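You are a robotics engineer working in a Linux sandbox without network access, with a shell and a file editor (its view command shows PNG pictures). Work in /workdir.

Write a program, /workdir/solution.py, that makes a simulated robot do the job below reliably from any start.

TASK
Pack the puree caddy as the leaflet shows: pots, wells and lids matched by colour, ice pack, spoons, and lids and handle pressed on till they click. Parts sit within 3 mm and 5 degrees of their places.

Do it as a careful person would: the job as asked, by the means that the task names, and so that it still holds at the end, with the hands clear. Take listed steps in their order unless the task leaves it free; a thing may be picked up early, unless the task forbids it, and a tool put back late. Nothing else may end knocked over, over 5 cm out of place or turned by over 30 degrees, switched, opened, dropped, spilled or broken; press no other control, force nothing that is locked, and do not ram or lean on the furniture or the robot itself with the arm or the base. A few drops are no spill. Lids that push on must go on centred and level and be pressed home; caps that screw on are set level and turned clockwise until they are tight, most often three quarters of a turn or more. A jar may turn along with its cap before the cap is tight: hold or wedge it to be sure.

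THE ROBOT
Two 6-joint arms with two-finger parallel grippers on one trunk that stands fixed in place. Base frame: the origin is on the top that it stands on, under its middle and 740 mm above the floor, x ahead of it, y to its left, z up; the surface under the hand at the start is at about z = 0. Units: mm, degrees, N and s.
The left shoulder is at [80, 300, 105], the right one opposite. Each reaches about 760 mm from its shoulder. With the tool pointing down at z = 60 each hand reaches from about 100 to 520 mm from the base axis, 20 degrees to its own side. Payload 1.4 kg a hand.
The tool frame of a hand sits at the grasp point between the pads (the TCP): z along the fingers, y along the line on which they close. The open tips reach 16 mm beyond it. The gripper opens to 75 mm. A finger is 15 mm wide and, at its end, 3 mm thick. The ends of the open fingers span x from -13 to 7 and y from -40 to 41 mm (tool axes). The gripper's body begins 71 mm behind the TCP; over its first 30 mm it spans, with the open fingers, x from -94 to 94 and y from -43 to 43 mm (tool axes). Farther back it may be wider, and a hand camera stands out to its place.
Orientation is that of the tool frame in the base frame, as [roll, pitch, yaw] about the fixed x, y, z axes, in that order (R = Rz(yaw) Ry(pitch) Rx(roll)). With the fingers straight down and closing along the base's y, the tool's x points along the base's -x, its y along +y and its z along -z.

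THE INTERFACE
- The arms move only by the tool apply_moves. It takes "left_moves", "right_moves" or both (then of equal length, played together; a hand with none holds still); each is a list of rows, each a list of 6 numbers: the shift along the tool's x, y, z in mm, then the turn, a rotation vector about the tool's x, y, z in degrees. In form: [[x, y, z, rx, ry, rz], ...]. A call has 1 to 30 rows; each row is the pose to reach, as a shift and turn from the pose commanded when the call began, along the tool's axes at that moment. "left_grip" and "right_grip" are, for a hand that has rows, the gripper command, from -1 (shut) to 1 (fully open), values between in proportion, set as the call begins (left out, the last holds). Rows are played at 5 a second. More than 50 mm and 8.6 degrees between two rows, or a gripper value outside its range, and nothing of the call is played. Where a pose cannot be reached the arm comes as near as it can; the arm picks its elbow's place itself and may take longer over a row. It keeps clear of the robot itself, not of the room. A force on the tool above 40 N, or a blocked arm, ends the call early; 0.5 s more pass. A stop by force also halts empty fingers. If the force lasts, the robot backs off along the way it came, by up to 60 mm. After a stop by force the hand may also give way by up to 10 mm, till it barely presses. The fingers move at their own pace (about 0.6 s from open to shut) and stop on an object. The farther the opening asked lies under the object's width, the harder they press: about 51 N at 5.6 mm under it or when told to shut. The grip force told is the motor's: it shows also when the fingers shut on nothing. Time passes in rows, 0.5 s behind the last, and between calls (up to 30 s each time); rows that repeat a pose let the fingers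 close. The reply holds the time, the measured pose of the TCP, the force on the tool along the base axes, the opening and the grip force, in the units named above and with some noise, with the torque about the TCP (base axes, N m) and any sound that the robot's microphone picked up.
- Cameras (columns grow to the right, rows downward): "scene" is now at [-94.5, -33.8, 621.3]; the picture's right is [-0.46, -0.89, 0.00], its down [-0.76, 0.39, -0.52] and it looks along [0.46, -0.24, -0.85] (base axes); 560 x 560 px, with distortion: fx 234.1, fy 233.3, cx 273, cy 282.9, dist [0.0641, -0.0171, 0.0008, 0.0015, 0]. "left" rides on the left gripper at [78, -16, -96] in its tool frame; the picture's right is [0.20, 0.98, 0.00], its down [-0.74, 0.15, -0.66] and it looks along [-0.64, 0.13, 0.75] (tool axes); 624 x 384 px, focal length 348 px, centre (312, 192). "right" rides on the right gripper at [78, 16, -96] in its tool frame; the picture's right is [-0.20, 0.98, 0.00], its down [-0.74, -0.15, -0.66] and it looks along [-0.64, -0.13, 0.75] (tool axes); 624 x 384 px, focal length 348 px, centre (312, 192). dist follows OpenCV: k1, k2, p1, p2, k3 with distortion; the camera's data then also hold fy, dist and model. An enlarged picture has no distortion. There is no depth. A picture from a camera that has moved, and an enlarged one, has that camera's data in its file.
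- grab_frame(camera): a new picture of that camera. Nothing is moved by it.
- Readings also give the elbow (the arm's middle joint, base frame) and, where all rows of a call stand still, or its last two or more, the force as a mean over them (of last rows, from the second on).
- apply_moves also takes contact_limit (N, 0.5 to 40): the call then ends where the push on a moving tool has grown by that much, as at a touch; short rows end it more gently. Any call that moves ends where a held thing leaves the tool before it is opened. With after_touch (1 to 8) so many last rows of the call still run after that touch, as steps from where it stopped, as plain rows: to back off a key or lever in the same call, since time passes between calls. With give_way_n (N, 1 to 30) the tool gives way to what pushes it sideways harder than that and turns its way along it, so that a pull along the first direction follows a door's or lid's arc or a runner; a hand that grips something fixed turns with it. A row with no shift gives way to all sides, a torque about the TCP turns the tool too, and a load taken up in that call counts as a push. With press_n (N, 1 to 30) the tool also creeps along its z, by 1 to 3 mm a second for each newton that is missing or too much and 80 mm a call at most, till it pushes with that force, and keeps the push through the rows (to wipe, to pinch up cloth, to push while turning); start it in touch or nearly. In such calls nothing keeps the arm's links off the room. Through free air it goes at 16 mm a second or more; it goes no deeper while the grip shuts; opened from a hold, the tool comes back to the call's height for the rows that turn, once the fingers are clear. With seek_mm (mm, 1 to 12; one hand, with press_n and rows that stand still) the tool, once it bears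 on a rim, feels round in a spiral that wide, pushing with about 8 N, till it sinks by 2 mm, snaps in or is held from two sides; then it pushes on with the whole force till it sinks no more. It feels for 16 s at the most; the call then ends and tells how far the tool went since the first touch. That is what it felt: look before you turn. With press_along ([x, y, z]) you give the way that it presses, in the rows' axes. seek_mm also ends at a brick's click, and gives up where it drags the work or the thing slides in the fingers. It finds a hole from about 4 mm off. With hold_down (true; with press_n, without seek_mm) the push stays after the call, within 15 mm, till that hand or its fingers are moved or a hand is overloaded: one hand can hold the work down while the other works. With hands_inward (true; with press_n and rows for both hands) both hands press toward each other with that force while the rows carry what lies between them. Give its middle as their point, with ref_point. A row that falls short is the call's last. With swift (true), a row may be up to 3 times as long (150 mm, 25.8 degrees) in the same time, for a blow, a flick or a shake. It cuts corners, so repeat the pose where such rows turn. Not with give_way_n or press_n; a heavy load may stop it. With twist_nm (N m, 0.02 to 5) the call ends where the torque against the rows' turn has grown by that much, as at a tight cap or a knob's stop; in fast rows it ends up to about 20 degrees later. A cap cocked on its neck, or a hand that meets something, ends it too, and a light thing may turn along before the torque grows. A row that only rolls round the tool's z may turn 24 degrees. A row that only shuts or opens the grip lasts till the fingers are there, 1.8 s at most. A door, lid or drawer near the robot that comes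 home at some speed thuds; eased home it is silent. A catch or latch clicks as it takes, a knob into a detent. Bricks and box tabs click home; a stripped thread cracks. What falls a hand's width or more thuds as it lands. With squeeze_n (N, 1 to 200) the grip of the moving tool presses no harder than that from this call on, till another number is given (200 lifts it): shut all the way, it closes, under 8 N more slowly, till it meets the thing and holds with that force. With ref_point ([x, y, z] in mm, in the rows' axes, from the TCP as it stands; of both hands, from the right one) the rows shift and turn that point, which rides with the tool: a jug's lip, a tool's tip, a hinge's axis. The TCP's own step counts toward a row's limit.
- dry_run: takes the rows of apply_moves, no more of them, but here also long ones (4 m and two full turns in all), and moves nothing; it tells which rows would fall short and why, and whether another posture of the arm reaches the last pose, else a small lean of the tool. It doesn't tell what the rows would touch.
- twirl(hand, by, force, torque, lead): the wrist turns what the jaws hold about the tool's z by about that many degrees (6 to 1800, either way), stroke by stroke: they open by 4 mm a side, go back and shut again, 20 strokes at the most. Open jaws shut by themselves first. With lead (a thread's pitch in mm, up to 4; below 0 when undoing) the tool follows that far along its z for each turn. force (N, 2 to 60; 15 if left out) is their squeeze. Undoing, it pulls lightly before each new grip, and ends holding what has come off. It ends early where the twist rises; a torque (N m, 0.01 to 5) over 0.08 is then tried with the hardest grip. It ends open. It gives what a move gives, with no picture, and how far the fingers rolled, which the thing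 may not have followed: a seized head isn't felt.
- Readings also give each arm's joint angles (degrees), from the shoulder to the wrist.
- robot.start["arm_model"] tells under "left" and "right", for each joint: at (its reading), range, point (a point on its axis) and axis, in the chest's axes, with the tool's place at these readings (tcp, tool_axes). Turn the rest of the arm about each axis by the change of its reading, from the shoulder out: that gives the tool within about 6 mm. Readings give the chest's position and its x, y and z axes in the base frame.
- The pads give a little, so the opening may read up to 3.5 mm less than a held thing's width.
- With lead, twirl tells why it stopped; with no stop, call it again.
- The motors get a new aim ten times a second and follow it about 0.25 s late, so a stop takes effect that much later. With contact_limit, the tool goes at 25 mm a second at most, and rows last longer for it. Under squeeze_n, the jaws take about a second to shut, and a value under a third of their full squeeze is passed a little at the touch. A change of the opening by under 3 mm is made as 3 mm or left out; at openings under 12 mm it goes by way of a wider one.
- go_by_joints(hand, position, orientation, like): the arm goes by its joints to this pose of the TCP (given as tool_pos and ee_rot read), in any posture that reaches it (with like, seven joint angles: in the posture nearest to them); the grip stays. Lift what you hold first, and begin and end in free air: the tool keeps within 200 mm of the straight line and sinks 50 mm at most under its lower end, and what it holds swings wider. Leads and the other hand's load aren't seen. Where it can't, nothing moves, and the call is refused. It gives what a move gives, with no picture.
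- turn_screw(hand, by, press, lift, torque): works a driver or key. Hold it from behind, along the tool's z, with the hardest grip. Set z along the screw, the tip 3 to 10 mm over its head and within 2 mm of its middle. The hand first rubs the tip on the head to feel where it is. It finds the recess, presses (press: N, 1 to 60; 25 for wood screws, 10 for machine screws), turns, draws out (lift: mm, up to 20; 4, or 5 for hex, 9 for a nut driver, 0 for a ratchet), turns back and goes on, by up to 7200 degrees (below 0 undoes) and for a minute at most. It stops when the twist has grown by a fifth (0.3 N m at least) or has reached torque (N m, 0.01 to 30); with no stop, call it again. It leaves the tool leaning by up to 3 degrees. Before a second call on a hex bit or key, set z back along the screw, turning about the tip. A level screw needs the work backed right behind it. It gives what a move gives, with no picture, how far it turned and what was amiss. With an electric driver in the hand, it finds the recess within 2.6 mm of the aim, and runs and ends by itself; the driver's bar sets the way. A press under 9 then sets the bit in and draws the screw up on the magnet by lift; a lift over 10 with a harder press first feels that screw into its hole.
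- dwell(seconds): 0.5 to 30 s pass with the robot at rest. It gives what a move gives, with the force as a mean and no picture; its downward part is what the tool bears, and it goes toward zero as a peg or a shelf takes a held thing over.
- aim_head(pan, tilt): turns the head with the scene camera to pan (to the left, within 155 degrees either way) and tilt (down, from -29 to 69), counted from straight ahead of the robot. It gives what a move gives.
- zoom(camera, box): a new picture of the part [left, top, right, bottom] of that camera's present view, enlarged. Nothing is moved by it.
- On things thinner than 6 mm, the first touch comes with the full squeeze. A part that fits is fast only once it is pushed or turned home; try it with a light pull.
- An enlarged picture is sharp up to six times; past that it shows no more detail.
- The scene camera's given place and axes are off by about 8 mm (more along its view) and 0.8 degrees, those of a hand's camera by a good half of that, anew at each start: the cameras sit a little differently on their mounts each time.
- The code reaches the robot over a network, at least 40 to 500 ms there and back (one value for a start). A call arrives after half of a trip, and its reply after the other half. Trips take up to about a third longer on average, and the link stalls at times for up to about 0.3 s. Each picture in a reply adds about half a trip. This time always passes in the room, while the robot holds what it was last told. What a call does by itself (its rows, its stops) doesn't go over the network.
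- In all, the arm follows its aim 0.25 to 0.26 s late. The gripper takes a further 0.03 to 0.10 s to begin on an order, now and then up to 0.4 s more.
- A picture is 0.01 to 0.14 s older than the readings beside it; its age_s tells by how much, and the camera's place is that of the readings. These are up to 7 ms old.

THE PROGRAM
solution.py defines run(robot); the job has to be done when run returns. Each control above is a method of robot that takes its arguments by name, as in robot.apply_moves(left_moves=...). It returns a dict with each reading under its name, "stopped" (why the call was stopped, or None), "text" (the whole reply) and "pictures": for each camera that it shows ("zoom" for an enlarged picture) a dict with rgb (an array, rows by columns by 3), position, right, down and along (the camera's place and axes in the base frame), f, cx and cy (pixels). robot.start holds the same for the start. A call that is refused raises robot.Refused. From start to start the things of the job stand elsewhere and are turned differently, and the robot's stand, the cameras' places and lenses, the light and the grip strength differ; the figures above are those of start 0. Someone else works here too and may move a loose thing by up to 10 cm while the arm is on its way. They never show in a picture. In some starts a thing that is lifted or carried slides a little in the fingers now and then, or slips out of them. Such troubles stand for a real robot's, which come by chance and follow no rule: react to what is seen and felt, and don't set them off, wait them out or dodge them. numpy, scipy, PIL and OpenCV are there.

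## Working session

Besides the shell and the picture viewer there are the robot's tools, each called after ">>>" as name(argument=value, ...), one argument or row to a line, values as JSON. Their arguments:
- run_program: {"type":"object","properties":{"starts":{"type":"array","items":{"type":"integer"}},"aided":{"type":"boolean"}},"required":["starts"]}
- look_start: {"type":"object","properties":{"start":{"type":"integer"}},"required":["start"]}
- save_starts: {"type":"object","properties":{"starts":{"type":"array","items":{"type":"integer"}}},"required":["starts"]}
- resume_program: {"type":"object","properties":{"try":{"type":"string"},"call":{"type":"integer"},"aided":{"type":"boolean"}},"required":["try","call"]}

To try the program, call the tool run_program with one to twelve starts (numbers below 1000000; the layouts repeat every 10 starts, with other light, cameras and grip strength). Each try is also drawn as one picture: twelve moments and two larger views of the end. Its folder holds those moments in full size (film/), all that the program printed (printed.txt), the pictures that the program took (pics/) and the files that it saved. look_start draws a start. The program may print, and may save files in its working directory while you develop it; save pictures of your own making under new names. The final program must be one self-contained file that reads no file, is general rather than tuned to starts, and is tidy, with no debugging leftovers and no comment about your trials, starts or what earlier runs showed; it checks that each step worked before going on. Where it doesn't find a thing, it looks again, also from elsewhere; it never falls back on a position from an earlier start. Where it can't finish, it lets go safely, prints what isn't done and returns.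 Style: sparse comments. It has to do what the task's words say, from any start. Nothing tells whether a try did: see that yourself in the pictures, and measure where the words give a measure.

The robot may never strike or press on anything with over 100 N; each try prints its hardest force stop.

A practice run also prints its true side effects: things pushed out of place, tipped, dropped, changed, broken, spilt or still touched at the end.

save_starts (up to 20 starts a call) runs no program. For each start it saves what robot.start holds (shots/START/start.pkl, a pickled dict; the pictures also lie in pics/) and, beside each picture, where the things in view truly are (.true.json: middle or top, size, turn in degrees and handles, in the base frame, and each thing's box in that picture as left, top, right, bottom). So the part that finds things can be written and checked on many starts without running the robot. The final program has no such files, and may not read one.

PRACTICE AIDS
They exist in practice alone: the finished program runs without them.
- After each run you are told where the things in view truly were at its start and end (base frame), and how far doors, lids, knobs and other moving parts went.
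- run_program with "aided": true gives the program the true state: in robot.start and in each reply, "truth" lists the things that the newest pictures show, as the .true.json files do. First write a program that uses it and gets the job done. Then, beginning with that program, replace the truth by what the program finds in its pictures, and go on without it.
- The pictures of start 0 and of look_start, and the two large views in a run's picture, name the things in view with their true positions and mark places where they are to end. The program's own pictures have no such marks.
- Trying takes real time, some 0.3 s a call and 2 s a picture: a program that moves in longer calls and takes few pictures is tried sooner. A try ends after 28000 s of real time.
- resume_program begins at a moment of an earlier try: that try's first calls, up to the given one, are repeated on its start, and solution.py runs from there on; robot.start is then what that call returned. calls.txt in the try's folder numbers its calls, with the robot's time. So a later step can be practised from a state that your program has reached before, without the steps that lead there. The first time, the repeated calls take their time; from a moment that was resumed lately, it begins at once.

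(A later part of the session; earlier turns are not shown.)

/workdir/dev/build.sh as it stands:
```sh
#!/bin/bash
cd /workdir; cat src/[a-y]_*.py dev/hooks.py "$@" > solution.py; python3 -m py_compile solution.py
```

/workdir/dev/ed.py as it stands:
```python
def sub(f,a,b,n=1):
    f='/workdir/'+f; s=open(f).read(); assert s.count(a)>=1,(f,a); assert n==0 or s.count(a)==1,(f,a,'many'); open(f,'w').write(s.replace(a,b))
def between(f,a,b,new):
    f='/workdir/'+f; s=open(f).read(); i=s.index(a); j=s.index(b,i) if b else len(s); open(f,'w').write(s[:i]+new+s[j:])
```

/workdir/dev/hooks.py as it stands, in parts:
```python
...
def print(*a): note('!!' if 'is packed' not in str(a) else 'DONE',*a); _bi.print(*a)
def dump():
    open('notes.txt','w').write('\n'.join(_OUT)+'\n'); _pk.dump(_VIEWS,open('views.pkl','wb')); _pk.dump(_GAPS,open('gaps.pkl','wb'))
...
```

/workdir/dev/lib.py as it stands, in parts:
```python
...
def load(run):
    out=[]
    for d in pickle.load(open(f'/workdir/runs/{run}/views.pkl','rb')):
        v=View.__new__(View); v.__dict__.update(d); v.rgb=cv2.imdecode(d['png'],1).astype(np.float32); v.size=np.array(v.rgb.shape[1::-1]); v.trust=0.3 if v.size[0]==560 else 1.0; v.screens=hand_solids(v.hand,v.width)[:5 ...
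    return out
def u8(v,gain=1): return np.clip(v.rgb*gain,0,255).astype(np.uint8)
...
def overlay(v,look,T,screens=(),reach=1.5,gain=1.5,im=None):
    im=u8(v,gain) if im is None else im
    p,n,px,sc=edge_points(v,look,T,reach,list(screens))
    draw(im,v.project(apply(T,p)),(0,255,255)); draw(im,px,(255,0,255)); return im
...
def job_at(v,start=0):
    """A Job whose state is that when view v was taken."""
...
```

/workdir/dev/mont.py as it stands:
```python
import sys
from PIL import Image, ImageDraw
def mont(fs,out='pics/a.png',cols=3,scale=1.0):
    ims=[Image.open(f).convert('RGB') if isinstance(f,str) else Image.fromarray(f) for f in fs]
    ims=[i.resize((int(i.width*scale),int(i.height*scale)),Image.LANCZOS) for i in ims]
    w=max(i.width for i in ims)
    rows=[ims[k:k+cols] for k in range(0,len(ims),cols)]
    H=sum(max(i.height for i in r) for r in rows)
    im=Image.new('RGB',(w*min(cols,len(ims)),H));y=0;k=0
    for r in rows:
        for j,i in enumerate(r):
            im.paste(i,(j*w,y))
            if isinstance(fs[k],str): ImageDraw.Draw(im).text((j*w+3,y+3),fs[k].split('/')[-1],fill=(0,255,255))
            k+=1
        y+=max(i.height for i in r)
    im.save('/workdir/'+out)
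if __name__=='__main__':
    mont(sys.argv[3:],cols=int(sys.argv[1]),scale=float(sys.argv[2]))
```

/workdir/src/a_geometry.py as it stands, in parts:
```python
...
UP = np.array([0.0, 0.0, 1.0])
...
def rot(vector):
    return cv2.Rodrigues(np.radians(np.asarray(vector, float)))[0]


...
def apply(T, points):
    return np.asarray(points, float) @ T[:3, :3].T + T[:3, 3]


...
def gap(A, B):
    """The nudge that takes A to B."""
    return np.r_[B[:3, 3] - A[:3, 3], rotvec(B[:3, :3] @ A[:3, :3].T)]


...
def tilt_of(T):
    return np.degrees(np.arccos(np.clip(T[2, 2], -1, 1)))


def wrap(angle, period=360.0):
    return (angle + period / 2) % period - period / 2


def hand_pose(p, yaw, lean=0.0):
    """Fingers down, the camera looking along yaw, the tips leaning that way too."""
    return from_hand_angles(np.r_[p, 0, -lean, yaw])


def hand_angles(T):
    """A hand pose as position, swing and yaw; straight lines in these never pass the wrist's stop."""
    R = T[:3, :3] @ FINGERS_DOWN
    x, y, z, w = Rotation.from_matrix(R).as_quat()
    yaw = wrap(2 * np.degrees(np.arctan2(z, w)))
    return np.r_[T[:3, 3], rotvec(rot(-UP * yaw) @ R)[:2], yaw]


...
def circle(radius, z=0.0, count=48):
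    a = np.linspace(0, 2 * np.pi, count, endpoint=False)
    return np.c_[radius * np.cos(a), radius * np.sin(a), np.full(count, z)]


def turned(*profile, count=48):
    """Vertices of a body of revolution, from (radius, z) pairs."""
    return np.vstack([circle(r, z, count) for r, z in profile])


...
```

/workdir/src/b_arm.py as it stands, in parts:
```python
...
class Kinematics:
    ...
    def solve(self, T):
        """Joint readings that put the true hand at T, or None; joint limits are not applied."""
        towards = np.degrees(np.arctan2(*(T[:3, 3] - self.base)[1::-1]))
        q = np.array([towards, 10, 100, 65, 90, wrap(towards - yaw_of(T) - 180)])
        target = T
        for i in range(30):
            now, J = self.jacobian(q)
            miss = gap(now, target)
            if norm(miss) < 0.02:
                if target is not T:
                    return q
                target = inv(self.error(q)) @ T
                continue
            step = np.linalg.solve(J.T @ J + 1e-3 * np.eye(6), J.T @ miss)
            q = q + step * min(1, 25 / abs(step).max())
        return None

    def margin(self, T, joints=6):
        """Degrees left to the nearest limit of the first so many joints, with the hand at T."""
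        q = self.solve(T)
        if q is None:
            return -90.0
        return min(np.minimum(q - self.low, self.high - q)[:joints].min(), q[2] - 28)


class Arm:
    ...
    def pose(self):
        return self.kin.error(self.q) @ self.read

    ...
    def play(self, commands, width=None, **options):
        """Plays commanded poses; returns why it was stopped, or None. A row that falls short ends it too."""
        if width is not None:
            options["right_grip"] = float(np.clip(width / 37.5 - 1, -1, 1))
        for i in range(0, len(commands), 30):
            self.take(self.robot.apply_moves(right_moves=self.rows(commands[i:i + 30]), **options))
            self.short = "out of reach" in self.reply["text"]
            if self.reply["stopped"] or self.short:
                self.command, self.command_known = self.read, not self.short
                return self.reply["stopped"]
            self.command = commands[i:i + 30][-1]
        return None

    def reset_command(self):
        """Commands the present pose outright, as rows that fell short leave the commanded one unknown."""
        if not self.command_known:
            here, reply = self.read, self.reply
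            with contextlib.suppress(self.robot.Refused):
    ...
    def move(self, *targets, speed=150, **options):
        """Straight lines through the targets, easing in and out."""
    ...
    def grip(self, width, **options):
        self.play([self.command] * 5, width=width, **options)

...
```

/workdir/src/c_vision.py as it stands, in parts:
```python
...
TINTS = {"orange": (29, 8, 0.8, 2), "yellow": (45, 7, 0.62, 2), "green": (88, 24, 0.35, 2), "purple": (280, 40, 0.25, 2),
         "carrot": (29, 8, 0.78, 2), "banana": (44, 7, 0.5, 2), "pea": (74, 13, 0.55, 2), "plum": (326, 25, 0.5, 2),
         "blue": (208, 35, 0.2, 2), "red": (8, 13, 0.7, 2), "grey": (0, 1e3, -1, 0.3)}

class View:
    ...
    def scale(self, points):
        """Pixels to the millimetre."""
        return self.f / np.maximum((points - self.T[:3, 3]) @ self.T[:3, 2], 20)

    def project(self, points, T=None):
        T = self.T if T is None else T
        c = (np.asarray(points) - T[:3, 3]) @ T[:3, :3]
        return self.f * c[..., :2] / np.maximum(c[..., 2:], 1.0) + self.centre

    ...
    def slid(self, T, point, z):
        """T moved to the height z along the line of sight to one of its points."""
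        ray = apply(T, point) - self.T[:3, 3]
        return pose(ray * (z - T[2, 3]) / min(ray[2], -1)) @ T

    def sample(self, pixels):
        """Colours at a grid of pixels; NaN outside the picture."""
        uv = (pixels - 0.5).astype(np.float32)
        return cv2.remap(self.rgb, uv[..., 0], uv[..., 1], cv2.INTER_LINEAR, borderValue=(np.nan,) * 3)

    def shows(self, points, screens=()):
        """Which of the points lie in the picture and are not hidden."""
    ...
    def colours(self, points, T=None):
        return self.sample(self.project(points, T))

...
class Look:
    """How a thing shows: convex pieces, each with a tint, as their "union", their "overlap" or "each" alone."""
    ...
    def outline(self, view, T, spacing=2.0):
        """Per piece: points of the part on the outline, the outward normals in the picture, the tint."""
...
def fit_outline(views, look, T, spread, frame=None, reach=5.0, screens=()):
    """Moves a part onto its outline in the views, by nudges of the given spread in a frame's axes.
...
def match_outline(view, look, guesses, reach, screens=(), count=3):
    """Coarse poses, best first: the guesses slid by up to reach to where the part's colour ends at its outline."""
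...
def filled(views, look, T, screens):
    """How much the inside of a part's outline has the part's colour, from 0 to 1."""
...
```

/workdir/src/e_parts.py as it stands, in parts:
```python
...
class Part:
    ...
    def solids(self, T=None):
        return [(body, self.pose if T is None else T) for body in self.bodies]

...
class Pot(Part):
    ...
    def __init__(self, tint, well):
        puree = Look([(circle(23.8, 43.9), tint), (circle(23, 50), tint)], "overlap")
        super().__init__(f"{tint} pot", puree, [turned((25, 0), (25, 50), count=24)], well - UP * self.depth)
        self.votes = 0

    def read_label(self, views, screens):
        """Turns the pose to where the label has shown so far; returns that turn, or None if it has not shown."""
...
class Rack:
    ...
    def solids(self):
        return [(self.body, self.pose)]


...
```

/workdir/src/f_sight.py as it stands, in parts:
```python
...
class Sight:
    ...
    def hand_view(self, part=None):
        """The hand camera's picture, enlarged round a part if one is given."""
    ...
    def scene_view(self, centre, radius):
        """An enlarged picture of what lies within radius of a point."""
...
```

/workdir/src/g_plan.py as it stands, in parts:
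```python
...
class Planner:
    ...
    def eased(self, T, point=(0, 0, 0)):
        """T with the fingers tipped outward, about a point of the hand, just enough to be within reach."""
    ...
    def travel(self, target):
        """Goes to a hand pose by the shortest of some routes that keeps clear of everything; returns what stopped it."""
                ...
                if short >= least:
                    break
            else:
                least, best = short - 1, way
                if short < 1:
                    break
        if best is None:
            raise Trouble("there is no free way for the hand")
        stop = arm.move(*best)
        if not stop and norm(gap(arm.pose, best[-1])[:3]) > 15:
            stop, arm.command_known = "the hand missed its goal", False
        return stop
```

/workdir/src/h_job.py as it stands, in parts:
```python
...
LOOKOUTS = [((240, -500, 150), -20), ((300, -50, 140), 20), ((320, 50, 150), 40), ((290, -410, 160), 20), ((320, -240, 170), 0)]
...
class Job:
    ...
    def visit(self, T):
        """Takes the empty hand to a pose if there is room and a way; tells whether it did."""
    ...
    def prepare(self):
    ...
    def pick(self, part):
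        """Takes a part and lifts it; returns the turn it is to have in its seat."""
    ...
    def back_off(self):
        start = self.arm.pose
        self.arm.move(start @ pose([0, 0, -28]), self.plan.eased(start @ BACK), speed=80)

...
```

```bash
cd /workdir/dev && cat > t.py <<'E'
from ed import *
sub('src/g_plan.py','''        stop = arm.move(*best)
        if not stop and norm(gap(arm.pose, best[-1])[:3]) > 15:
            stop, arm.command_known = "the hand missed its goal", False
        return stop
''','''        return arm.move(*best) or (norm(gap(arm.pose, best[-1])[:3]) > 15 and "the hand fell short of its goal")
''')
between('src/b_arm.py','''            self.short = "out of reach"''','''        return None

    def reset_command''','''            self.command = commands[i:i + 30][-1]
            astray = norm(gap(self.read, self.command)[:3]) > 9 + norm(self.force) / 2.5
            self.short = "out of reach" in self.reply["text"] or astray and not self.reply["stopped"]
            if self.reply["stopped"] or self.short:
                self.command, self.command_known = self.read, not self.short
                return self.reply["stopped"]
''')
E
python3 t.py; sed -n '/def play/,/def reset/p' ../src/b_arm.py; cat > drop.py <<'E'
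import random
def run(robot):
    job=Job(robot); S=job.sight; arm=job.arm; rec=[]
    try:
        job.prepare(); rng=random.Random(int(abs(robot.start['right_tool_pos'][0])*1000+robot.start['pictures']['scene']['f']*100))
        c=S.caddy[:3,3]
        spots=[(c[0]-50,c[1]+50,45),(c[0]+40,c[1]+135,0),(150,-70,50),(270,20,50)]; rng.shuffle(spots)
        spots.sort(key=lambda s:s[1]==20)
        order=[S.parts[i] for i in rng.sample(range(4),4)]
        for part,(x,y,lean) in zip(order,spots):
            job.pick(part)
            for k in range(20):
                yaw=np.degrees(np.arctan2(y+300,x-60))+rng.uniform(-100,100); l=lean*rng.choice((1,-1))
                T=hand_pose((x+rng.uniform(-10,10),y+rng.uniform(-10,10),120),yaw,l)
                try:
                    if arm.kin.margin(T)>2 and not job.plan.travel(T): break
                except Trouble: pass
            arm.grip(75,squeeze_n=200); S.carried=part.pose=None; job.back_off()
        job.visit(job.plan.eased(hand_pose(*LOOKOUTS[0])))
        truth=robot.grab_frame(camera='scene')['truth']
        pots=[t for t in (truth['things'] if isinstance(truth,dict) else truth) if 'puree pot' in t['name']]
        def survey():
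            for y in (20,-240,-490): S.scene_view(np.array([320,y,30]),220)
        survey()
        def near():
            for t in pots: S.scene_view(np.array(t['centre']),90)
        near()
        def hand(t):
            x,y,_=t['centre']
            for turn in (-70,0,70):
                if job.visit(job.plan.eased(hand_pose((x,y,130),np.degrees(np.arctan2(y+300,x-60))+turn))): S.hand_view()
        for t in pots:
            if t['centre'][2]>0: hand(t)
            print(t)
        _pk.dump(pots,open('pots.pkl','wb'))
    except Exception: print(_tb.format_exc())
    dump()
E
cd ..; dev/build.sh dev/drop.py
```

```text
    def play(self, commands, width=None, **options):
        """Plays commanded poses; returns why it was stopped, or None. A row that falls short ends it too."""
        if width is not None:
            options["right_grip"] = float(np.clip(width / 37.5 - 1, -1, 1))
        for i in range(0, len(commands), 30):
            self.take(self.robot.apply_moves(right_moves=self.rows(commands[i:i + 30]), **options))
            self.command = commands[i:i + 30][-1]
            astray = norm(gap(self.read, self.command)[:3]) > 9 + norm(self.force) / 2.5
            self.short = "out of reach" in self.reply["text"] or astray and not self.reply["stopped"]
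            if self.reply["stopped"] or self.short:
                self.command, self.command_known = self.read, not self.short
                return self.reply["stopped"]
        return None

    def reset_command(self):
```

>>> run_program(
  starts=[1,4,5,6],
  aided=true,
)

```text
start 1: the program ran to its end; ended at 209 s after 156 calls; force stops 0; side effects: none; picture: runs/031_start1/film.png
truly, at the start (base frame, mm): puree caddy middle [279.0, -237.0, 15.0], turned -95.0 degrees; carrot puree pot middle [330.0, 59.0, 39.0], turned -112.0 degrees; pea puree pot middle [250.0, -41.0, 39.0], turned -92.0 degrees; plum puree pot middle [335.0, -37.0, 39.0], turned -72.0 degrees; banana puree pot middle [245.0, 55.0, 39.0], turned -52.0 degrees; ice pack middle [432.0, 16.0, 35.0], turned -87.0 degrees; feeding spoon middle [395.0, -440.0, 71.0], turned -90.0 degrees; feeding spoon middle [395.0, -520.0, 71.0], turned -90.0 degrees; orange pot lid middle [240.0, -528.0, 15.0], turned -90.0 degrees; green pot lid middle [325.0, -432.0, 15.0], turned -90.0 degrees; purple pot lid middle [240.0, -432.0, 15.0], turned -90.0 degrees; yellow pot lid middle [325.0, -528.0, 15.0], turned -90.0 degrees; caddy handle middle [437.0, -480.0, 70.0], turned -90.0 degrees; right caddy parts board middle [325.0, -480.0, 17.0], turned -90.0 degrees; small laundry bin middle [305.0, -735.0, 38.0], turned -90.0 degrees; orange t-shirt middle [317.0, -742.0, 33.0], its own corners (two of the hem, then the upper outer ends) [[262.0, -773.0, 6.0], [273.0, -707.0, 6.0], [298.0, -658.0, 8.0], [345.0, -766.0, 5.0]], the middle of its top edge [317.0, -680.0, 31.0], 21% lying open
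truly, at the end (base frame, mm): puree caddy middle [279.0, -237.0, 15.0], turned -95.0 degrees; carrot puree pot middle [302.0, 27.0, 39.0], turned -144.0 degrees; pea puree pot middle [225.0, -191.0, 45.0], turned -98.0 degrees; plum puree pot middle [303.0, -26.0, 39.0], turned 171.0 degrees; banana puree pot middle [224.0, 21.0, 39.0], turned -37.0 degrees; ice pack middle [432.0, 16.0, 35.0], turned -87.0 degrees; feeding spoon middle [395.0, -440.0, 71.0], turned -90.0 degrees; feeding spoon middle [395.0, -520.0, 71.0], turned -90.0 degrees; orange pot lid middle [240.0, -528.0, 15.0], turned -90.0 degrees; green pot lid middle [325.0, -432.0, 15.0], turned -90.0 degrees; purple pot lid middle [240.0, -432.0, 15.0], turned -90.0 degrees; yellow pot lid middle [325.0, -528.0, 15.0], turned -90.0 degrees; caddy handle middle [437.0, -480.0, 70.0], turned -90.0 degrees; left caddy parts board middle [332.0, 11.0, 7.0], turned -87.0 degrees; puree caddy leaflet middle [587.0, -229.0, 133.0], turned -90.0 degrees
{'name': 'carrot puree pot', 'centre': [302.0, 27.0, 39.0], 'size': [50.0, 50.0, 50.0], 'yaw': -144.0, 'tilt': 0, 'foot_top_z': [14.0, 64.0]}
{'name': 'pea puree pot', 'centre': [225.0, -191.0, 45.0], 'size': [50.0, 50.0, 50.0], 'yaw': -98.0, 'tilt': 41, 'foot_top_z': [7.0, 82.0]}
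{'name': 'plum puree pot', 'centre': [303.0, -26.0, 39.0], 'size': [50.0, 50.0, 50.0], 'yaw': 171.0, 'tilt': 90, 'foot_top_z': [7.0, 71.0]}
{'name': 'banana puree pot', 'centre': [224.0, 21.0, 39.0], 'size': [50.0, 50.0, 50.0], 'yaw': -37.0, 'tilt': 0, 'foot_top_z': [14.0, 64.0]}

start 4: the program ran to its end; ended at 107 s after 77 calls; force stops 0; side effects: none; picture: runs/031_start4/film.png
truly, at the start (base frame, mm): puree caddy middle [262.0, -242.0, 15.0], turned -89.0 degrees; carrot puree pot middle [315.0, 65.0, 39.0], turned -109.0 degrees; pea puree pot middle [240.0, -39.0, 39.0], turned -89.0 degrees; plum puree pot middle [325.0, -31.0, 39.0], turned -69.0 degrees; banana puree pot middle [230.0, 56.0, 39.0], turned -49.0 degrees; ice pack middle [419.0, 27.0, 35.0], turned -84.0 degrees; feeding spoon middle [392.0, -442.0, 71.0], turned -89.0 degrees; feeding spoon middle [393.0, -522.0, 71.0], turned -89.0 degrees; orange pot lid middle [238.0, -532.0, 15.0], turned -89.0 degrees; green pot lid middle [322.0, -435.0, 15.0], turned -89.0 degrees; purple pot lid middle [237.0, -436.0, 15.0], turned -89.0 degrees; yellow pot lid middle [323.0, -531.0, 15.0], turned -89.0 degrees; caddy handle middle [435.0, -481.0, 70.0], turned -89.0 degrees; right caddy parts board middle [323.0, -483.0, 17.0], turned -89.0 degrees; small laundry bin middle [305.0, -735.0, 38.0], turned -90.0 degrees; orange t-shirt middle [317.0, -742.0, 33.0], its own corners (two of the hem, then the upper outer ends) [[262.0, -773.0, 6.0], [273.0, -707.0, 6.0], [298.0, -658.0, 8.0], [345.0, -766.0, 5.0]], the middle of its top edge [317.0, -680.0, 31.0], 21% lying open
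truly, at the end (base frame, mm): puree caddy middle [262.0, -243.0, 15.0], turned -89.0 degrees; carrot puree pot middle [315.0, 65.0, 39.0], turned -109.0 degrees; pea puree pot middle [257.0, -14.0, 39.0], turned -90.0 degrees; plum puree pot middle [207.0, -280.0, 45.0], turned -28.0 degrees; banana puree pot middle [230.0, 56.0, 39.0], turned -49.0 degrees; ice pack middle [419.0, 27.0, 35.0], turned -84.0 degrees; feeding spoon middle [392.0, -442.0, 71.0], turned -89.0 degrees; feeding spoon middle [393.0, -522.0, 71.0], turned -89.0 degrees; purple pot lid middle [237.0, -436.0, 15.0], turned -89.0 degrees; caddy handle middle [435.0, -481.0, 70.0], turned -89.0 degrees; left caddy parts board middle [320.0, 17.0, 7.0], turned -84.0 degrees; right caddy parts board middle [323.0, -483.0, 17.0], turned -89.0 degrees; puree caddy leaflet middle [579.0, -275.0, 133.0], turned -88.0 degrees
Traceback (most recent call last):
  File "solution.py", line 1462, in run
    job.pick(part)
    ~~~~~~~~^^^^^^
  File "solution.py", line 1200, in pick
    self.check(plan.travel(plan.eased(part.grasp(part.pose, *side) @ BACK)))
               ~~~~~~~~~~~^^^^^^^^^^^^^^^^^^^^^^^^^^^^^^^^^^^^^^^^^^^^^^^^^
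  File "solution.py", line 1073, in travel
    raise Trouble("there is no free way for the hand")
<run_path>.Trouble: there is no free way for the hand

start 5: the program ran to its end; ended at 244 s after 149 calls; force stops 0; side effects: plum pot on the floor; picture: runs/031_start5/film.png
truly, at the start (base frame, mm): puree caddy middle [284.0, -240.0, 15.0], turned -93.0 degrees; carrot puree pot middle [329.0, 63.0, 39.0], turned -112.0 degrees; pea puree pot middle [249.0, -37.0, 39.0], turned -92.0 degrees; plum puree pot middle [333.0, -33.0, 39.0], turned -72.0 degrees; banana puree pot middle [244.0, 59.0, 39.0], turned -52.0 degrees; ice pack middle [431.0, 20.0, 35.0], turned -87.0 degrees; feeding spoon middle [397.0, -448.0, 71.0], turned -89.0 degrees; feeding spoon middle [398.0, -528.0, 71.0], turned -89.0 degrees; orange pot lid middle [244.0, -539.0, 15.0], turned -89.0 degrees; green pot lid middle [327.0, -442.0, 15.0], turned -89.0 degrees; purple pot lid middle [242.0, -443.0, 15.0], turned -89.0 degrees; yellow pot lid middle [329.0, -537.0, 15.0], turned -89.0 degrees; caddy handle middle [440.0, -487.0, 70.0], turned -89.0 degrees; right caddy parts board middle [328.0, -490.0, 17.0], turned -89.0 degrees; small laundry bin middle [305.0, -735.0, 38.0], turned -90.0 degrees; orange t-shirt middle [317.0, -742.0, 33.0], its own corners (two of the hem, then the upper outer ends) [[262.0, -773.0, 6.0], [273.0, -707.0, 6.0], [298.0, -658.0, 8.0], [345.0, -766.0, 5.0]], the middle of its top edge [317.0, -680.0, 31.0], 21% lying open
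truly, at the end (base frame, mm): puree caddy middle [284.0, -240.0, 15.0], turned -93.0 degrees; carrot puree pot middle [142.0, -67.0, 25.0], turned -72.0 degrees; pea puree pot middle [342.0, -46.0, 39.0], turned 1.0 degrees; banana puree pot middle [205.0, 15.0, 39.0], turned 174.0 degrees; feeding spoon middle [397.0, -448.0, 71.0], turned -89.0 degrees; feeding spoon middle [398.0, -528.0, 71.0], turned -89.0 degrees; orange pot lid middle [244.0, -539.0, 15.0], turned -89.0 degrees; green pot lid middle [327.0, -442.0, 15.0], turned -89.0 degrees; purple pot lid middle [242.0, -443.0, 15.0], turned -89.0 degrees; yellow pot lid middle [329.0, -537.0, 15.0], turned -89.0 degrees; caddy handle middle [440.0, -487.0, 70.0], turned -89.0 degrees; left caddy parts board middle [331.0, 15.0, 7.0], turned -87.0 degrees; puree caddy leaflet middle [594.0, -135.0, 133.0], turned -90.0 degrees
{'name': 'carrot puree pot', 'centre': [142.0, -67.0, 25.0], 'size': [50.0, 50.0, 50.0], 'yaw': -72.0, 'tilt': 90, 'foot_top_z': [-10.0, 60.0]}
{'name': 'pea puree pot', 'centre': [342.0, -46.0, 39.0], 'size': [50.0, 50.0, 50.0], 'yaw': 1.0, 'tilt': 90, 'foot_top_z': [5.0, 73.0]}
{'name': 'banana puree pot', 'centre': [205.0, 15.0, 39.0], 'size': [50.0, 50.0, 50.0], 'yaw': 174.0, 'tilt': 90, 'foot_top_z': [14.0, 64.0]}

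start 6: the program ran to its end; ended at 227 s after 154 calls; force stops 0; side effects: none; picture: runs/031_start6/film.png
truly, at the start (base frame, mm): puree caddy middle [293.0, -243.0, 15.0], turned -90.0 degrees; carrot puree pot middle [338.0, 72.0, 39.0], turned -119.0 degrees; pea puree pot middle [247.0, -18.0, 39.0], turned -99.0 degrees; plum puree pot middle [332.0, -24.0, 39.0], turned -79.0 degrees; banana puree pot middle [254.0, 78.0, 39.0], turned -59.0 degrees; ice pack middle [435.0, 17.0, 35.0], turned -94.0 degrees; feeding spoon middle [393.0, -440.0, 71.0], turned -89.0 degrees; feeding spoon middle [394.0, -520.0, 71.0], turned -89.0 degrees; orange pot lid middle [239.0, -529.0, 15.0], turned -89.0 degrees; green pot lid middle [323.0, -432.0, 15.0], turned -89.0 degrees; purple pot lid middle [238.0, -433.0, 15.0], turned -89.0 degrees; yellow pot lid middle [324.0, -528.0, 15.0], turned -89.0 degrees; caddy handle middle [435.0, -479.0, 70.0], turned -89.0 degrees; right caddy parts board middle [323.0, -480.0, 17.0], turned -89.0 degrees; small laundry bin middle [305.0, -735.0, 38.0], turned -90.0 degrees; orange t-shirt middle [317.0, -742.0, 33.0], its own corners (two of the hem, then the upper outer ends) [[262.0, -773.0, 6.0], [273.0, -707.0, 6.0], [298.0, -658.0, 8.0], [345.0, -766.0, 5.0]], the middle of its top edge [317.0, -680.0, 31.0], 21% lying open
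truly, at the end (base frame, mm): puree caddy middle [293.0, -243.0, 15.0], turned -90.0 degrees; carrot puree pot middle [282.0, -95.0, 30.0], turned -145.0 degrees; pea puree pot middle [260.0, 17.0, 39.0], turned -114.0 degrees; plum puree pot middle [139.0, -71.0, 25.0], turned -16.0 degrees; banana puree pot middle [102.0, -171.0, 25.0], turned -115.0 degrees; ice pack middle [435.0, 17.0, 35.0], turned -94.0 degrees; feeding spoon middle [393.0, -440.0, 71.0], turned -89.0 degrees; feeding spoon middle [394.0, -520.0, 71.0], turned -89.0 degrees; caddy handle middle [435.0, -479.0, 70.0], turned -89.0 degrees; left caddy parts board middle [335.0, 24.0, 7.0], turned -94.0 degrees; right caddy parts board middle [323.0, -480.0, 17.0], turned -89.0 degrees
{'name': 'carrot puree pot', 'centre': [282.0, -95.0, 30.0], 'size': [50.0, 50.0, 50.0], 'yaw': -145.0, 'tilt': 75, 'foot_top_z': [-11.0, 70.0]}
{'name': 'pea puree pot', 'centre': [260.0, 17.0, 39.0], 'size': [50.0, 50.0, 50.0], 'yaw': -114.0, 'tilt': 90, 'foot_top_z': [5.0, 73.0]}
{'name': 'plum puree pot', 'centre': [139.0, -71.0, 25.0], 'size': [50.0, 50.0, 50.0], 'yaw': -16.0, 'tilt': 90, 'foot_top_z': [-7.0, 57.0]}
{'name': 'banana puree pot', 'centre': [102.0, -171.0, 25.0], 'size': [50.0, 50.0, 50.0], 'yaw': -115.0, 'tilt': 90, 'foot_top_z': [-8.0, 58.0]}
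```

```bash
cd /workdir/dev; cat > fallen.py <<'E'
from lib import *
def cases():
    out=[]
    for run in ('031_start1','031_start5','031_start6'):
        vs=load(run); pots=pickle.load(open(f'/workdir/runs/{run}/pots.pkl','rb'))
        true_caddy={'1':(279,-237),'5':(284,-240),'6':(293,-243)}[run[-1]]
        near=[v for v in vs if v.tag=='near']; sur=[v for v in vs if v.tag=='survey'][-3:]; hand=[v for v in vs if v.tag=='hand']
        for t,n in zip(pots,near):
            c=np.array(t['centre'])+np.r_[n.caddy[:2,3]-true_caddy,0]
            hs=[h for h in hand if norm(h.hand[:2,3]-t['centre'][:2])<20]
            out.append(dict(run=run,name=t['name'].replace(' puree',''),c=c,tilt=t['tilt'],near=n,survey=sur,hand=hs,all=vs))
    vs=load('030_start200')
    out.append(dict(run='030_start200',name='plum pot',c=np.array([318,-96,32.]),tilt=75,near=vs[63],survey=vs[62:65],hand=[vs[61],vs[69]],all=vs))
    return out
def crop(v,c,r=60,px=230,im=None):
    uv=v.project(c); h=int(v.scale(c)*r); im=np.pad(u8(v,1.2) if im is None else im,((h+300,h+300),(h+300,h+300),(0,0))); x,y=(uv+h+300).astype(int)
    return cv2.resize(im[y-h:y+h,x-h:x+h],(px,px),interpolation=cv2.INTER_CUBIC)
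E
cat > t.py <<'E'
from fallen import *
ims=[]
for k in cases():
    if k['tilt']:
        print(k['run'],k['name'],k['c'],k['tilt'],len(k['hand']))
        row=[crop(v,k['c']) for v in [k['near']]+k['hand']]; ims+=row+[0*row[0]]*(4-len(row))
mont(ims,'pics/a.png',8,0.9)
E
python3 t.py
```

```text
031_start1 pea pot [ 231.93 -193.87   45.  ] 41 3
031_start1 plum pot [309.93 -28.87  39.  ] 90 3
031_start5 carrot pot [133.51 -63.83  25.  ] 90 3
031_start5 pea pot [333.51 -42.83  39.  ] 90 3
031_start5 banana pot [196.51  18.17  39.  ] 90 3
031_start6 carrot pot [286.79 -94.08  30.  ] 75 3
031_start6 pea pot [264.79  17.92  39.  ] 90 3
031_start6 plum pot [143.79 -70.08  25.  ] 90 3
031_start6 banana pot [ 106.79 -170.08   25.  ] 90 3
030_start200 plum pot [318. -96.  32.] 75 2
```

View /workdir/pics/a.png

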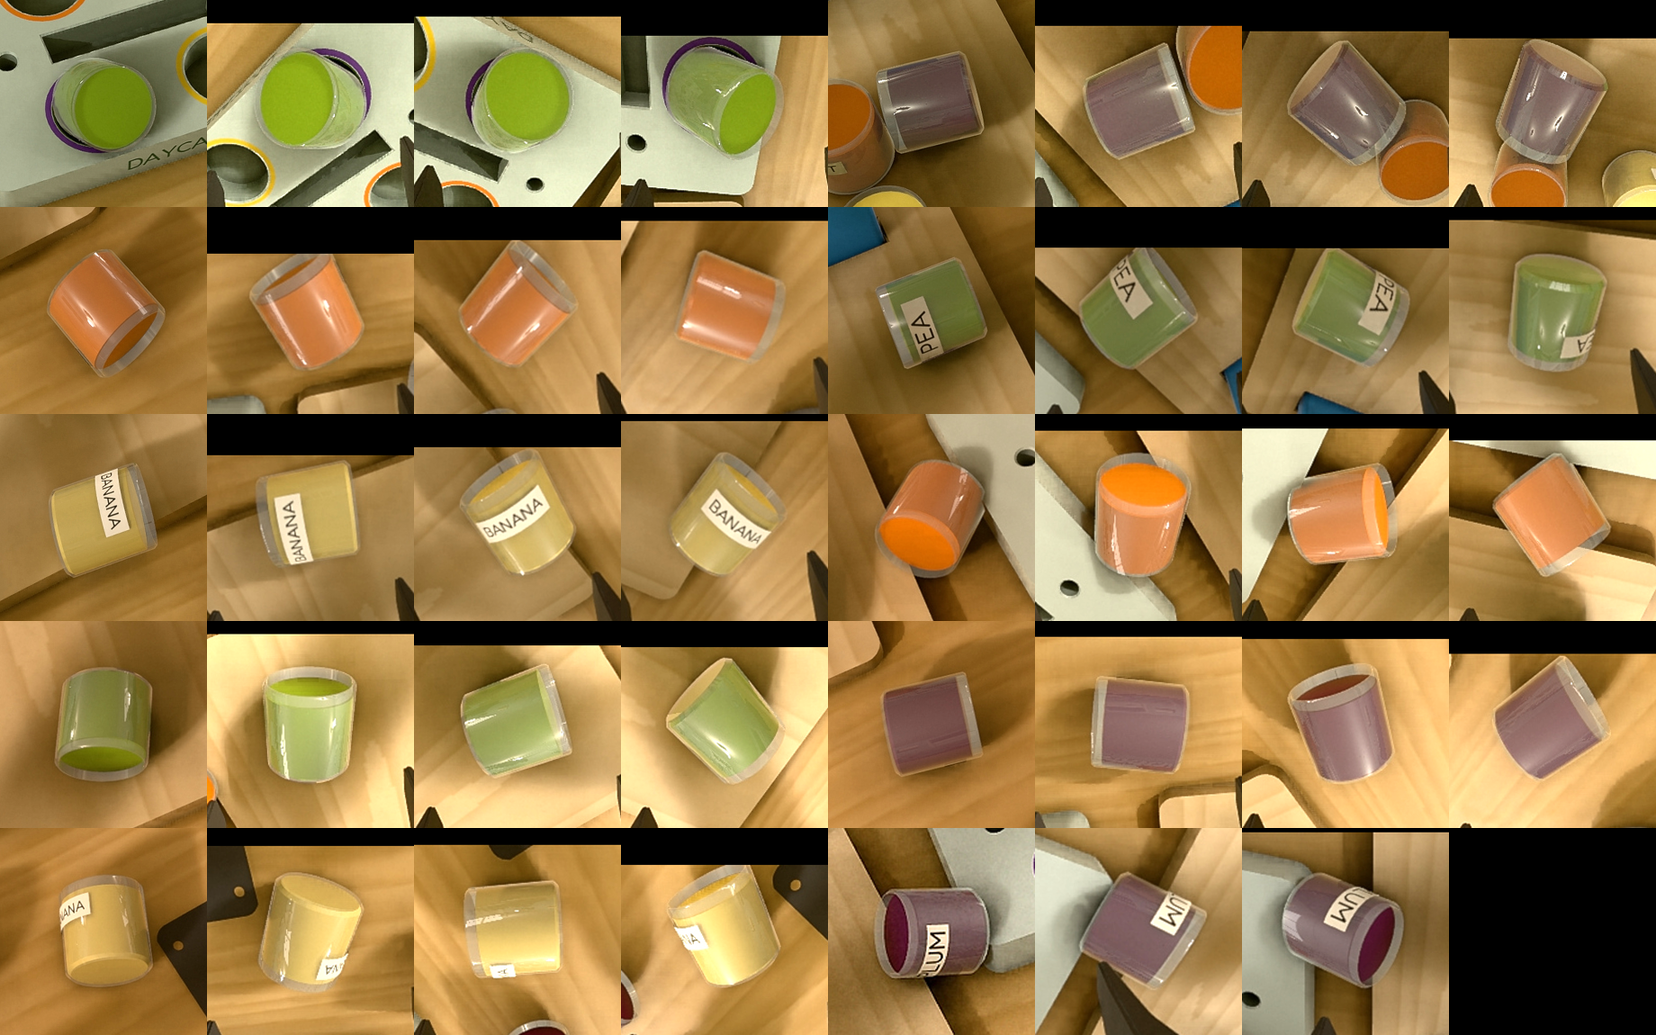

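```bash
cd /workdir/dev; cat > t.py <<'E'
from fallen import *
def hsv(v,c): return cv2.cvtColor((c/v.white).astype(np.float32)[None],cv2.COLOR_RGB2HSV)[0]
for k in sorted(cases(),key=lambda k:k['name']):
    if k['tilt']>50:
        line=k['run'][-6:]+' '+k['name'][:6].ljust(7)
        for v in [k['near']]+k['hand'][:2]:
            def ring(rs):
                uv=np.vstack([v.project(k['c'])+circle(r)[:,:2]*v.scale(k['c']) for r in rs]); c=v.sample(uv[None])[0]; h=hsv(v,c[~np.isnan(c[:,0])])
                h[:,0]=wrap(h[:,0]-100)+100; return np.percentile(h,[25,50,75],axis=0)
            a,b=ring((4,8,12,16)),ring((42,48,54))
            line+='| h%4.0f±%-2.0f s%.2f v%.1f / h%3.0f s%.2f '%(a[1,0],(a[2,0]-a[0,0])/2,a[1,1],a[1,2],b[1,0],b[1,1])
        print(line)
E
python3 t.py
```

```text
start5 banana | h  41±19 s0.48 v1.1 / h 35 s0.60 | h  41±10 s0.45 v1.0 / h 33 s0.48 | h  20±16 s0.12 v1.1 / h 33 s0.48 
start6 banana | h  41±1  s0.46 v1.1 / h 36 s0.65 | h  41±0  s0.43 v1.0 / h 35 s0.59 | h  41±0  s0.43 v0.9 / h 34 s0.59 
start5 carrot | h  23±2  s0.64 v1.0 / h 35 s0.67 | h  22±2  s0.58 v1.0 / h 34 s0.60 | h  23±2  s0.65 v1.0 / h 33 s0.56 
start6 carrot | h  23±2  s0.62 v1.0 / h 36 s0.57 | h  21±1  s0.54 v0.9 / h 35 s0.47 | h  22±1  s0.55 v0.9 / h 36 s0.49 
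start5 pea po | h  66±19 s0.43 v0.6 / h 37 s0.60 | h  68±23 s0.35 v0.6 / h 35 s0.51 | h  69±1  s0.35 v0.6 / h 35 s0.54 
start6 pea po | h  68±1  s0.42 v0.7 / h 35 s0.51 | h  72±1  s0.31 v0.8 / h 34 s0.46 | h  71±2  s0.36 v0.7 / h 32 s0.40 
start1 plum p | h -13±4  s0.23 v0.5 / h 35 s0.64 | h -19±2  s0.19 v0.5 / h 32 s0.52 | h -22±3  s0.18 v0.5 / h 33 s0.60 
start6 plum p | h -23±1  s0.28 v0.6 / h 34 s0.59 | h -27±1  s0.24 v0.6 / h 33 s0.53 | h -27±5  s0.21 v0.7 / h 32 s0.47 
art200 plum p | h -20±16 s0.19 v0.6 / h 35 s0.47 | h -22±2  s0.25 v0.6 / h 34 s0.43 | h -26±17 s0.17 v0.6 / h 35 s0.43 
```

```bash
cd /workdir/dev; cat > t.py <<'E'
from ed import *
sub('src/c_vision.py','''         "blue": (208''','''         "carrot wall": (23, 7, 0.4, 2), "banana wall": (43, 5.5, 0.3, 2), "pea wall": (71, 16, 0.2, 2), "plum wall": (334, 30, 0.1, 2),
         "blue": (208''')
sub('src/e_parts.py','''        self.votes = 0

''','''        self.flank = Look([(turned((23.8, 1), (23.8, 44)), f"{tint} wall")])
        self.whole = Look(self.flank.pieces + [(turned((25, 44), (25, 50)), "grey")], "each")
        self.votes = 0

''')
E
python3 t.py; cat > t.py <<'E'
from fallen import *
import time
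def lying(p,tilt,az): return pose(p,rot(UP*az)@rot([0,tilt,0]))@pose(-UP*22.5)
def axis(T): return np.r_[apply(T,UP*25),tilt_of(T),np.degrees(np.arctan2(T[1,2],T[0,2]))]
def fit(views,look,T,screens,z=8,reach=5):
    frame=pose(apply(T,UP*22.5))
    return fit_outline(views,look,T,[8,8,z,15,15,15],frame,reach,screens)
ims=[]
for k in cases():
    if not k['tilt']: continue
    j=job_at(k['near']); S=j.sight; p=j.P[k['name']]; screens=S.solids(p); t0=time.time()
    found=[]
    for v,y in zip(k['survey'],(20,-240,-490)):
        v.screens=job_at(v).arm.solids()
        guesses=[lying([290,y,35],t,az) for t,az in itertools.product((45,90),range(0,360,30)) if t<90 or az<180]
        for T in match_outline(v,p.flank,guesses,200,screens,6):
            T,s,l=fit([v],p.flank,T,screens,4)
            found.append((s*s*np.sqrt(l)*filled([v],p.flank,T,screens),s,l,T,v))
    found.sort(key=lambda f:-f[0]); b=found[0]
    wrong=[f for f in found if norm(axis(f[3])[:2]-k['c'][:2])>25]
    print(k['run'][-6:],k['name'],k['c'].round(),k['tilt'],'| scene',axis(b[3]).round(),'%.1f %.2f %d'%b[:3],'wrong %.1f'%(wrong[0][0] if wrong else 0),'%.0fs'%(time.time()-t0))
    k['T']=b[3]; views=[b[4]]+k['hand'][::2] if len(k['hand'])==3 else [b[4]]+k['hand']
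    c=apply(b[3],UP*22.5); t0=time.time()
    fits=[fit(views,p.flank,b[4].slid(T,p.flank.middle,T[2,3]+z-35),screens) for z in (25,39,55) for T in [b[3]]+[lying(c,t,az) for t,az in itertools.product((45,90),range(0,360,45)) if t<90 or az<180]]
    T,s,l=max(fits,key=lambda f:f[1]*f[2])
    ends=[fit(views,p.whole,E,screens,reach=2) for E in (T,T@pose(UP*45,rot([180,0,0])))]
    ends.sort(key=lambda f:-f[1]); T=ends[0][0]
    print('     ',axis(T).round(1),'%.2f %d'%(s,l),'ends %.2f %.2f'%(ends[0][1],ends[1][1]),'first %.2f'%max(f[1] for f in fits[::13]),'%.0fs'%(time.time()-t0))
    row=[crop(v,k['c'],50,im=overlay(v,p.whole,T,screens,1.5,1.2)) for v in views[1:]]; ims+=row
mont(ims,'pics/a.png',7,1)
E
python3 t.py
```

```text
start1 pea pot [ 232. -194.   45.] 41 | scene [ 237. -196.   37.   42. -179.] 6.9 0.83 106 wrong 2.9 2s
      [ 236.1 -194.    40.5  139.5   -4.5] 0.77 352 ends 0.65 0.61 first 0.77 1s
start1 plum pot [310. -29.  39.] 90 | scene [314. -27.  35.  85.  83.] 1.8 0.58 68 wrong 0.0 2s
      [307.8 -29.3  42.3  96.2 -98.3] 0.46 218 ends 0.39 0.37 first 0.32 1s
start5 carrot pot [134. -64.  25.] 90 | scene [133. -63.  35.  87.  20.] 6.2 0.79 146 wrong 0.0 2s
      [ 133.4  -66.4   24.1   91.1 -161.4] 0.70 382 ends 0.64 0.42 first 0.70 1s
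start5 pea pot [334. -43.  39.] 90 | scene [336. -42.  34.  89.  91.] 4.4 0.83 148 wrong 3.2 2s
      [332.9 -42.8  39.   90.4  90.6] 0.65 350 ends 0.69 0.40 first 0.65 1s
start5 banana pot [197.  18.  39.] 90 | scene [198.  23.  35.  89.  84.] 3.4 0.74 134 wrong 2.2 2s
      [195.8  18.2  36.4  90.9 -95.6] 0.69 374 ends 0.69 0.41 first 0.65 1s
start6 carrot pot [287. -94.  30.] 75 | scene [285. -94.  36.  55. 146.] 3.1 0.63 106 wrong 0.1 2s
      [288.3 -94.1  25.1  80.2 135.3] 0.57 292 ends 0.47 0.40 first 0.57 1s
start6 pea pot [265.  18.  39.] 90 | scene [267.  18.  34.  92. 156.] 9.1 0.93 174 wrong 3.9 2s
      [264.8  17.4  37.5  91.6 156. ] 0.74 416 ends 0.66 0.48 first 0.74 1s
start6 plum pot [144. -70.  25.] 90 | scene [138. -65.  35.  91.  76.] 2.1 0.48 88 wrong 0.0 2s
      [ 144.   -70.5   22.2   91.1 -106. ] 0.56 300 ends 0.60 0.38 first 0.55 1s
start6 banana pot [ 107. -170.   25.] 90 | scene [ 313. -510.   37.   44.  148.] 6.9 0.92 90 wrong 6.9 2s
      [ 312.  -507.4   39.   135.7  -32.4] 0.49 102 ends 0.26 0.25 first 0.49 1s
art200 plum pot [318. -96.  32.] 75 | scene [316. -95.  36.  63.  85.] 4.9 0.77 144 wrong 0.1 2s
      [318.1 -96.2  30.5  64.1  86.3] 0.66 338 ends 0.69 0.60 first 0.66 1s
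```

View /workdir/pics/a.png

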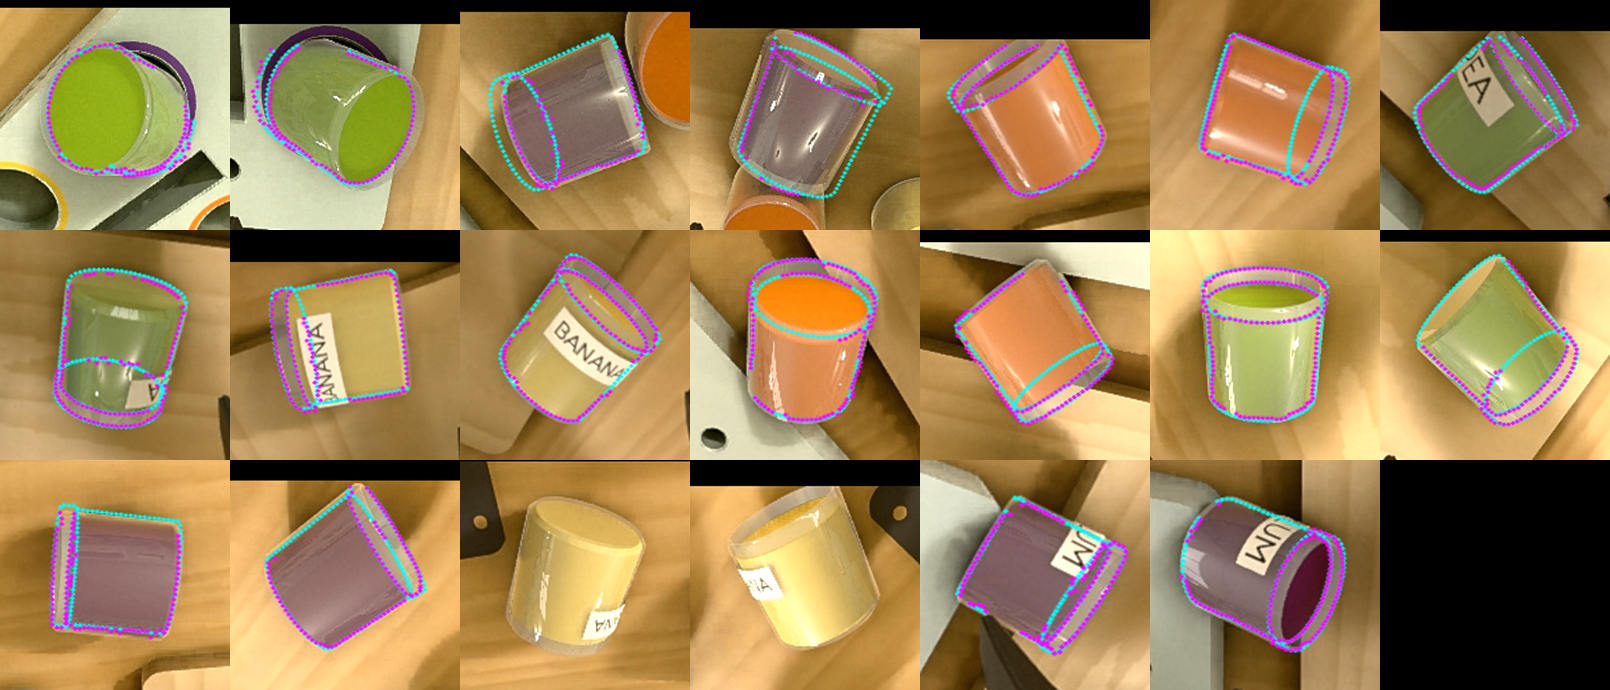

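```bash
cd /workdir/dev; cat > t.py <<'E'
from fallen import *
import time,lib
lib.TINTS['plum wall']=(342,32,0.05,2)
def lying(p,tilt,az): return pose(p,rot(UP*az)@rot([0,tilt,0]))@pose(-UP*23)
def axis(T): return np.r_[apply(T,UP*25),tilt_of(T),np.degrees(np.arctan2(T[1,2],T[0,2]))]
def fit(views,look,T,screens,z=8,reach=5):
    return fit_outline(views,look,T,[8,8,z,15,15,15],pose(apply(T,UP*23)),reach,screens)
def mouth(view,pot,T,screens):
    points=next(pot.flank.outline(view,T))[0]; points=points[(points[:,2]>43)&view.shows(apply(T,points+UP*11),screens)]
    c=view.colours(apply(T,points+UP*np.array([3,11])[:,None,None]))/view.white if len(points) else np.ones((2,1,3))
    band,beyond=(c.min(2)/c.max(2)).mean(1)
    eye=apply(inv(T),view.T[:3,3])-UP*50
    return band-beyond,filled([view],pot.look,T,screens)*np.clip(eye[2]/norm(eye),0,0.5)
ims=[]
for R,Z in ((23.8,1),(23.3,2)):
  for k in cases():
    if not k['tilt']: continue
    j=job_at(k['near']); S=j.sight; p=j.P[k['name']]; screens=S.solids(p); t0=time.time()
    p.flank=Look([(turned((R,Z),(R,44)),p.flank.pieces[0][1])])
    v=k['near']; v.screens=job_at(v).arm.solids()
    views=[v]+k['hand'][::2] if len(k['hand'])==3 else [v]+k['hand']
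    c=k['c']+[3,-3,0]; t0=time.time()
    fits=[fit(views,p.flank,v.slid(T,p.flank.middle,T[2,3]+z-c[2]),screens) for z in (28,42,55) for T in [lying(c,t,az) for t,az in itertools.product((45,90),range(0,360,30)) if t<90 or az<180]]
    T,s,l=max(fits,key=lambda f:f[1]*f[2])
    ends=[(np.array([mouth(v,p,E,screens) for v in views]).sum(0),E) for E in (T,T@pose(UP*(44+Z),rot([180,0,0])))]
    ends.sort(key=lambda f:-f[0].sum()); T=ends[0][1]
    print(k['run'][-6:],k['name'][:6],k['tilt'],(axis(T)-np.r_[k['c'],0,0]).round(),'%.2f %d'%(s,l),ends[0][0],ends[1][0])
    if Z==2: ims+=[crop(v,k['c'],50,im=overlay(v,p.whole,T,screens,1.5,1.2)) for v in views[1:]]
mont(ims,'pics/a.png',7,1)
E
python3 t.py
```

```text
start1 pea po 41 [  1.   0.  -1.  41. 176.] 0.77 356 [0.21 1.41] [-0.37  0.  ]
start1 plum p 90 [ 3. -0. -0. 91. 82.] 0.45 236 [1.18 0.  ] [-0.18  0.  ]
start5 carrot 90 [  -0.   -3.   -1.   91. -161.] 0.64 348 [0.95 0.12] [0.07 0.  ]
start5 pea po 90 [-1.  0. -0. 91. 90.] 0.49 268 [1.4 0. ] [0.1  0.01]
start5 banana 90 [ -1.   0.  -2.  91. -96.] 0.73 398 [1.17 0.05] [-0.05  0.  ]
start6 carrot 75 [  1.   0.  -5.  80. 136.] 0.61 312 [0.99 0.85] [-0.17  0.  ]
start6 pea po 90 [ -0.  -0.  -2.  92. 156.] 0.69 386 [0.78 0.25] [-0.08  0.  ]
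start6 plum p 90 [   1.   -2.   -1.   90. -107.] 0.64 346 [1.66 0.  ] [-0.04  0.  ]
start6 banana 90 [  2.  -1.  -2.  91. -25.] 0.68 380 [0.79 0.04] [0.   0.25]
art200 plum p 75 [-0. -0.  0. 62. 87.] 0.66 340 [0.97 0.39] [-0.31  0.  ]
start1 pea po 41 [  1.   0.  -0.  42. 177.] 0.87 398 [0.14 1.41] [-0.34  0.  ]
start1 plum p 90 [ 1.  0.  1. 91. 80.] 0.45 232 [1.23 0.  ] [-0.19  0.  ]
start5 carrot 90 [  -1.   -2.    1.   90. -163.] 0.68 366 [1.01 0.13] [0.09 0.  ]
start5 pea po 90 [-1.  0.  1. 90. 90.] 0.63 338 [1.41 0.  ] [0.07 0.01]
start5 banana 90 [ -1.   0.  -1.  90. -95.] 0.72 380 [1.18 0.06] [0.02 0.  ]
start6 carrot 75 [ -1.   1.   1.  81. 137.] 0.58 304 [0.7 0.8] [0.15 0.  ]
start6 pea po 90 [ -1.  -1.  -0.  90. 156.] 0.78 426 [0.79 0.28] [-0.05  0.  ]
start6 plum p 90 [   1.   -2.    0.   86. -107.] 0.63 338 [1.67 0.  ] [-0.01  0.  ]
start6 banana 90 [  1.  -1.  -2.  90. -25.] 0.74 406 [0.81 0.05] [0.06 0.24]
art200 plum p 75 [-0. -0.  0. 62. 87.] 0.73 370 [0.97 0.4 ] [-0.32  0.  ]
```

```bash
cd /workdir; cut -c1-200 runs/031_start4/notes.txt | grep -v survey | head -12; tail -5 runs/031_start4/calls.txt; cd dev; python3 -c "
from lib import *
vs=load('031_start4')
for v in vs[-5:]: print(v.tag,v.t,hand_angles(v.hand),v.q)"
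```

```text
  58 cal [261.2,-241.4,30.] -89.61 16 [-14.4,-7.3]
  68 == plum pot [324.5,-29.9,13.8] -68.61 yaw 41 lean 0 twist 0
  72 !! moved pea pot [15.6,25.4,0.4,0.]
  72 == plum pot [323.8,-28.5,12.3] -68.61 yaw 31 lean 0 twist 0
  89   measure_held [-0.4,1.3,0.3,-0.2,-0.6,1.]
  93 !! SHORT move [' row 8 (row 8: joint 4 at its end (1 is at the shoulder); short by 5.0 mm and 3.0 degrees)'] [280.8,-85.7,85.7,0.3,16.,70.4]
 102 !! SHORT move [' row 7 (row 7: joint 4 at its end (1 is at the shoulder); short by 3.0 mm and 3.0 degrees)'] [200.3,-237.3,145.,-23.2,-52.5,86.3]
 103 == carrot pot [315.5,65.5,13.7] -110.61 yaw 19 lean 5 twist 0
 106 !! Traceback (most recent call last):
  File "solution.py", line 1462, in run
    job.pick(part)
    ~~~~~~~~^^^^^^
73 97.9 s apply_moves
74 99.9 s apply_moves
75 102.1 s apply_moves
76 103.9 s apply_moves
77 106.4 s go_by_joints
check_round 76.5 [312.77 -38.46 113.15  -0.36   0.34  31.97] [44.4 31.4 66.6 82.8 89.7 10.9]
check_round 76.5 [312.77 -38.46 113.15  -0.36   0.34  31.97] [44.4 31.4 66.6 82.8 89.7 10.9]
pick 83.3 [323.15 -30.71  59.13   0.05  -0.21  31.27] [44.  33.9 74.7 71.5 89.4 11.3]
pick 89.0 [324.55 -29.58  71.31   0.15  -0.41  31.37] [44.  34.  71.9 74.1 89.4 11.2]
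pick 89.0 [324.55 -29.58  71.31   0.15  -0.41  31.37] [44.  34.  71.9 74.1 89.4 11.2]
```

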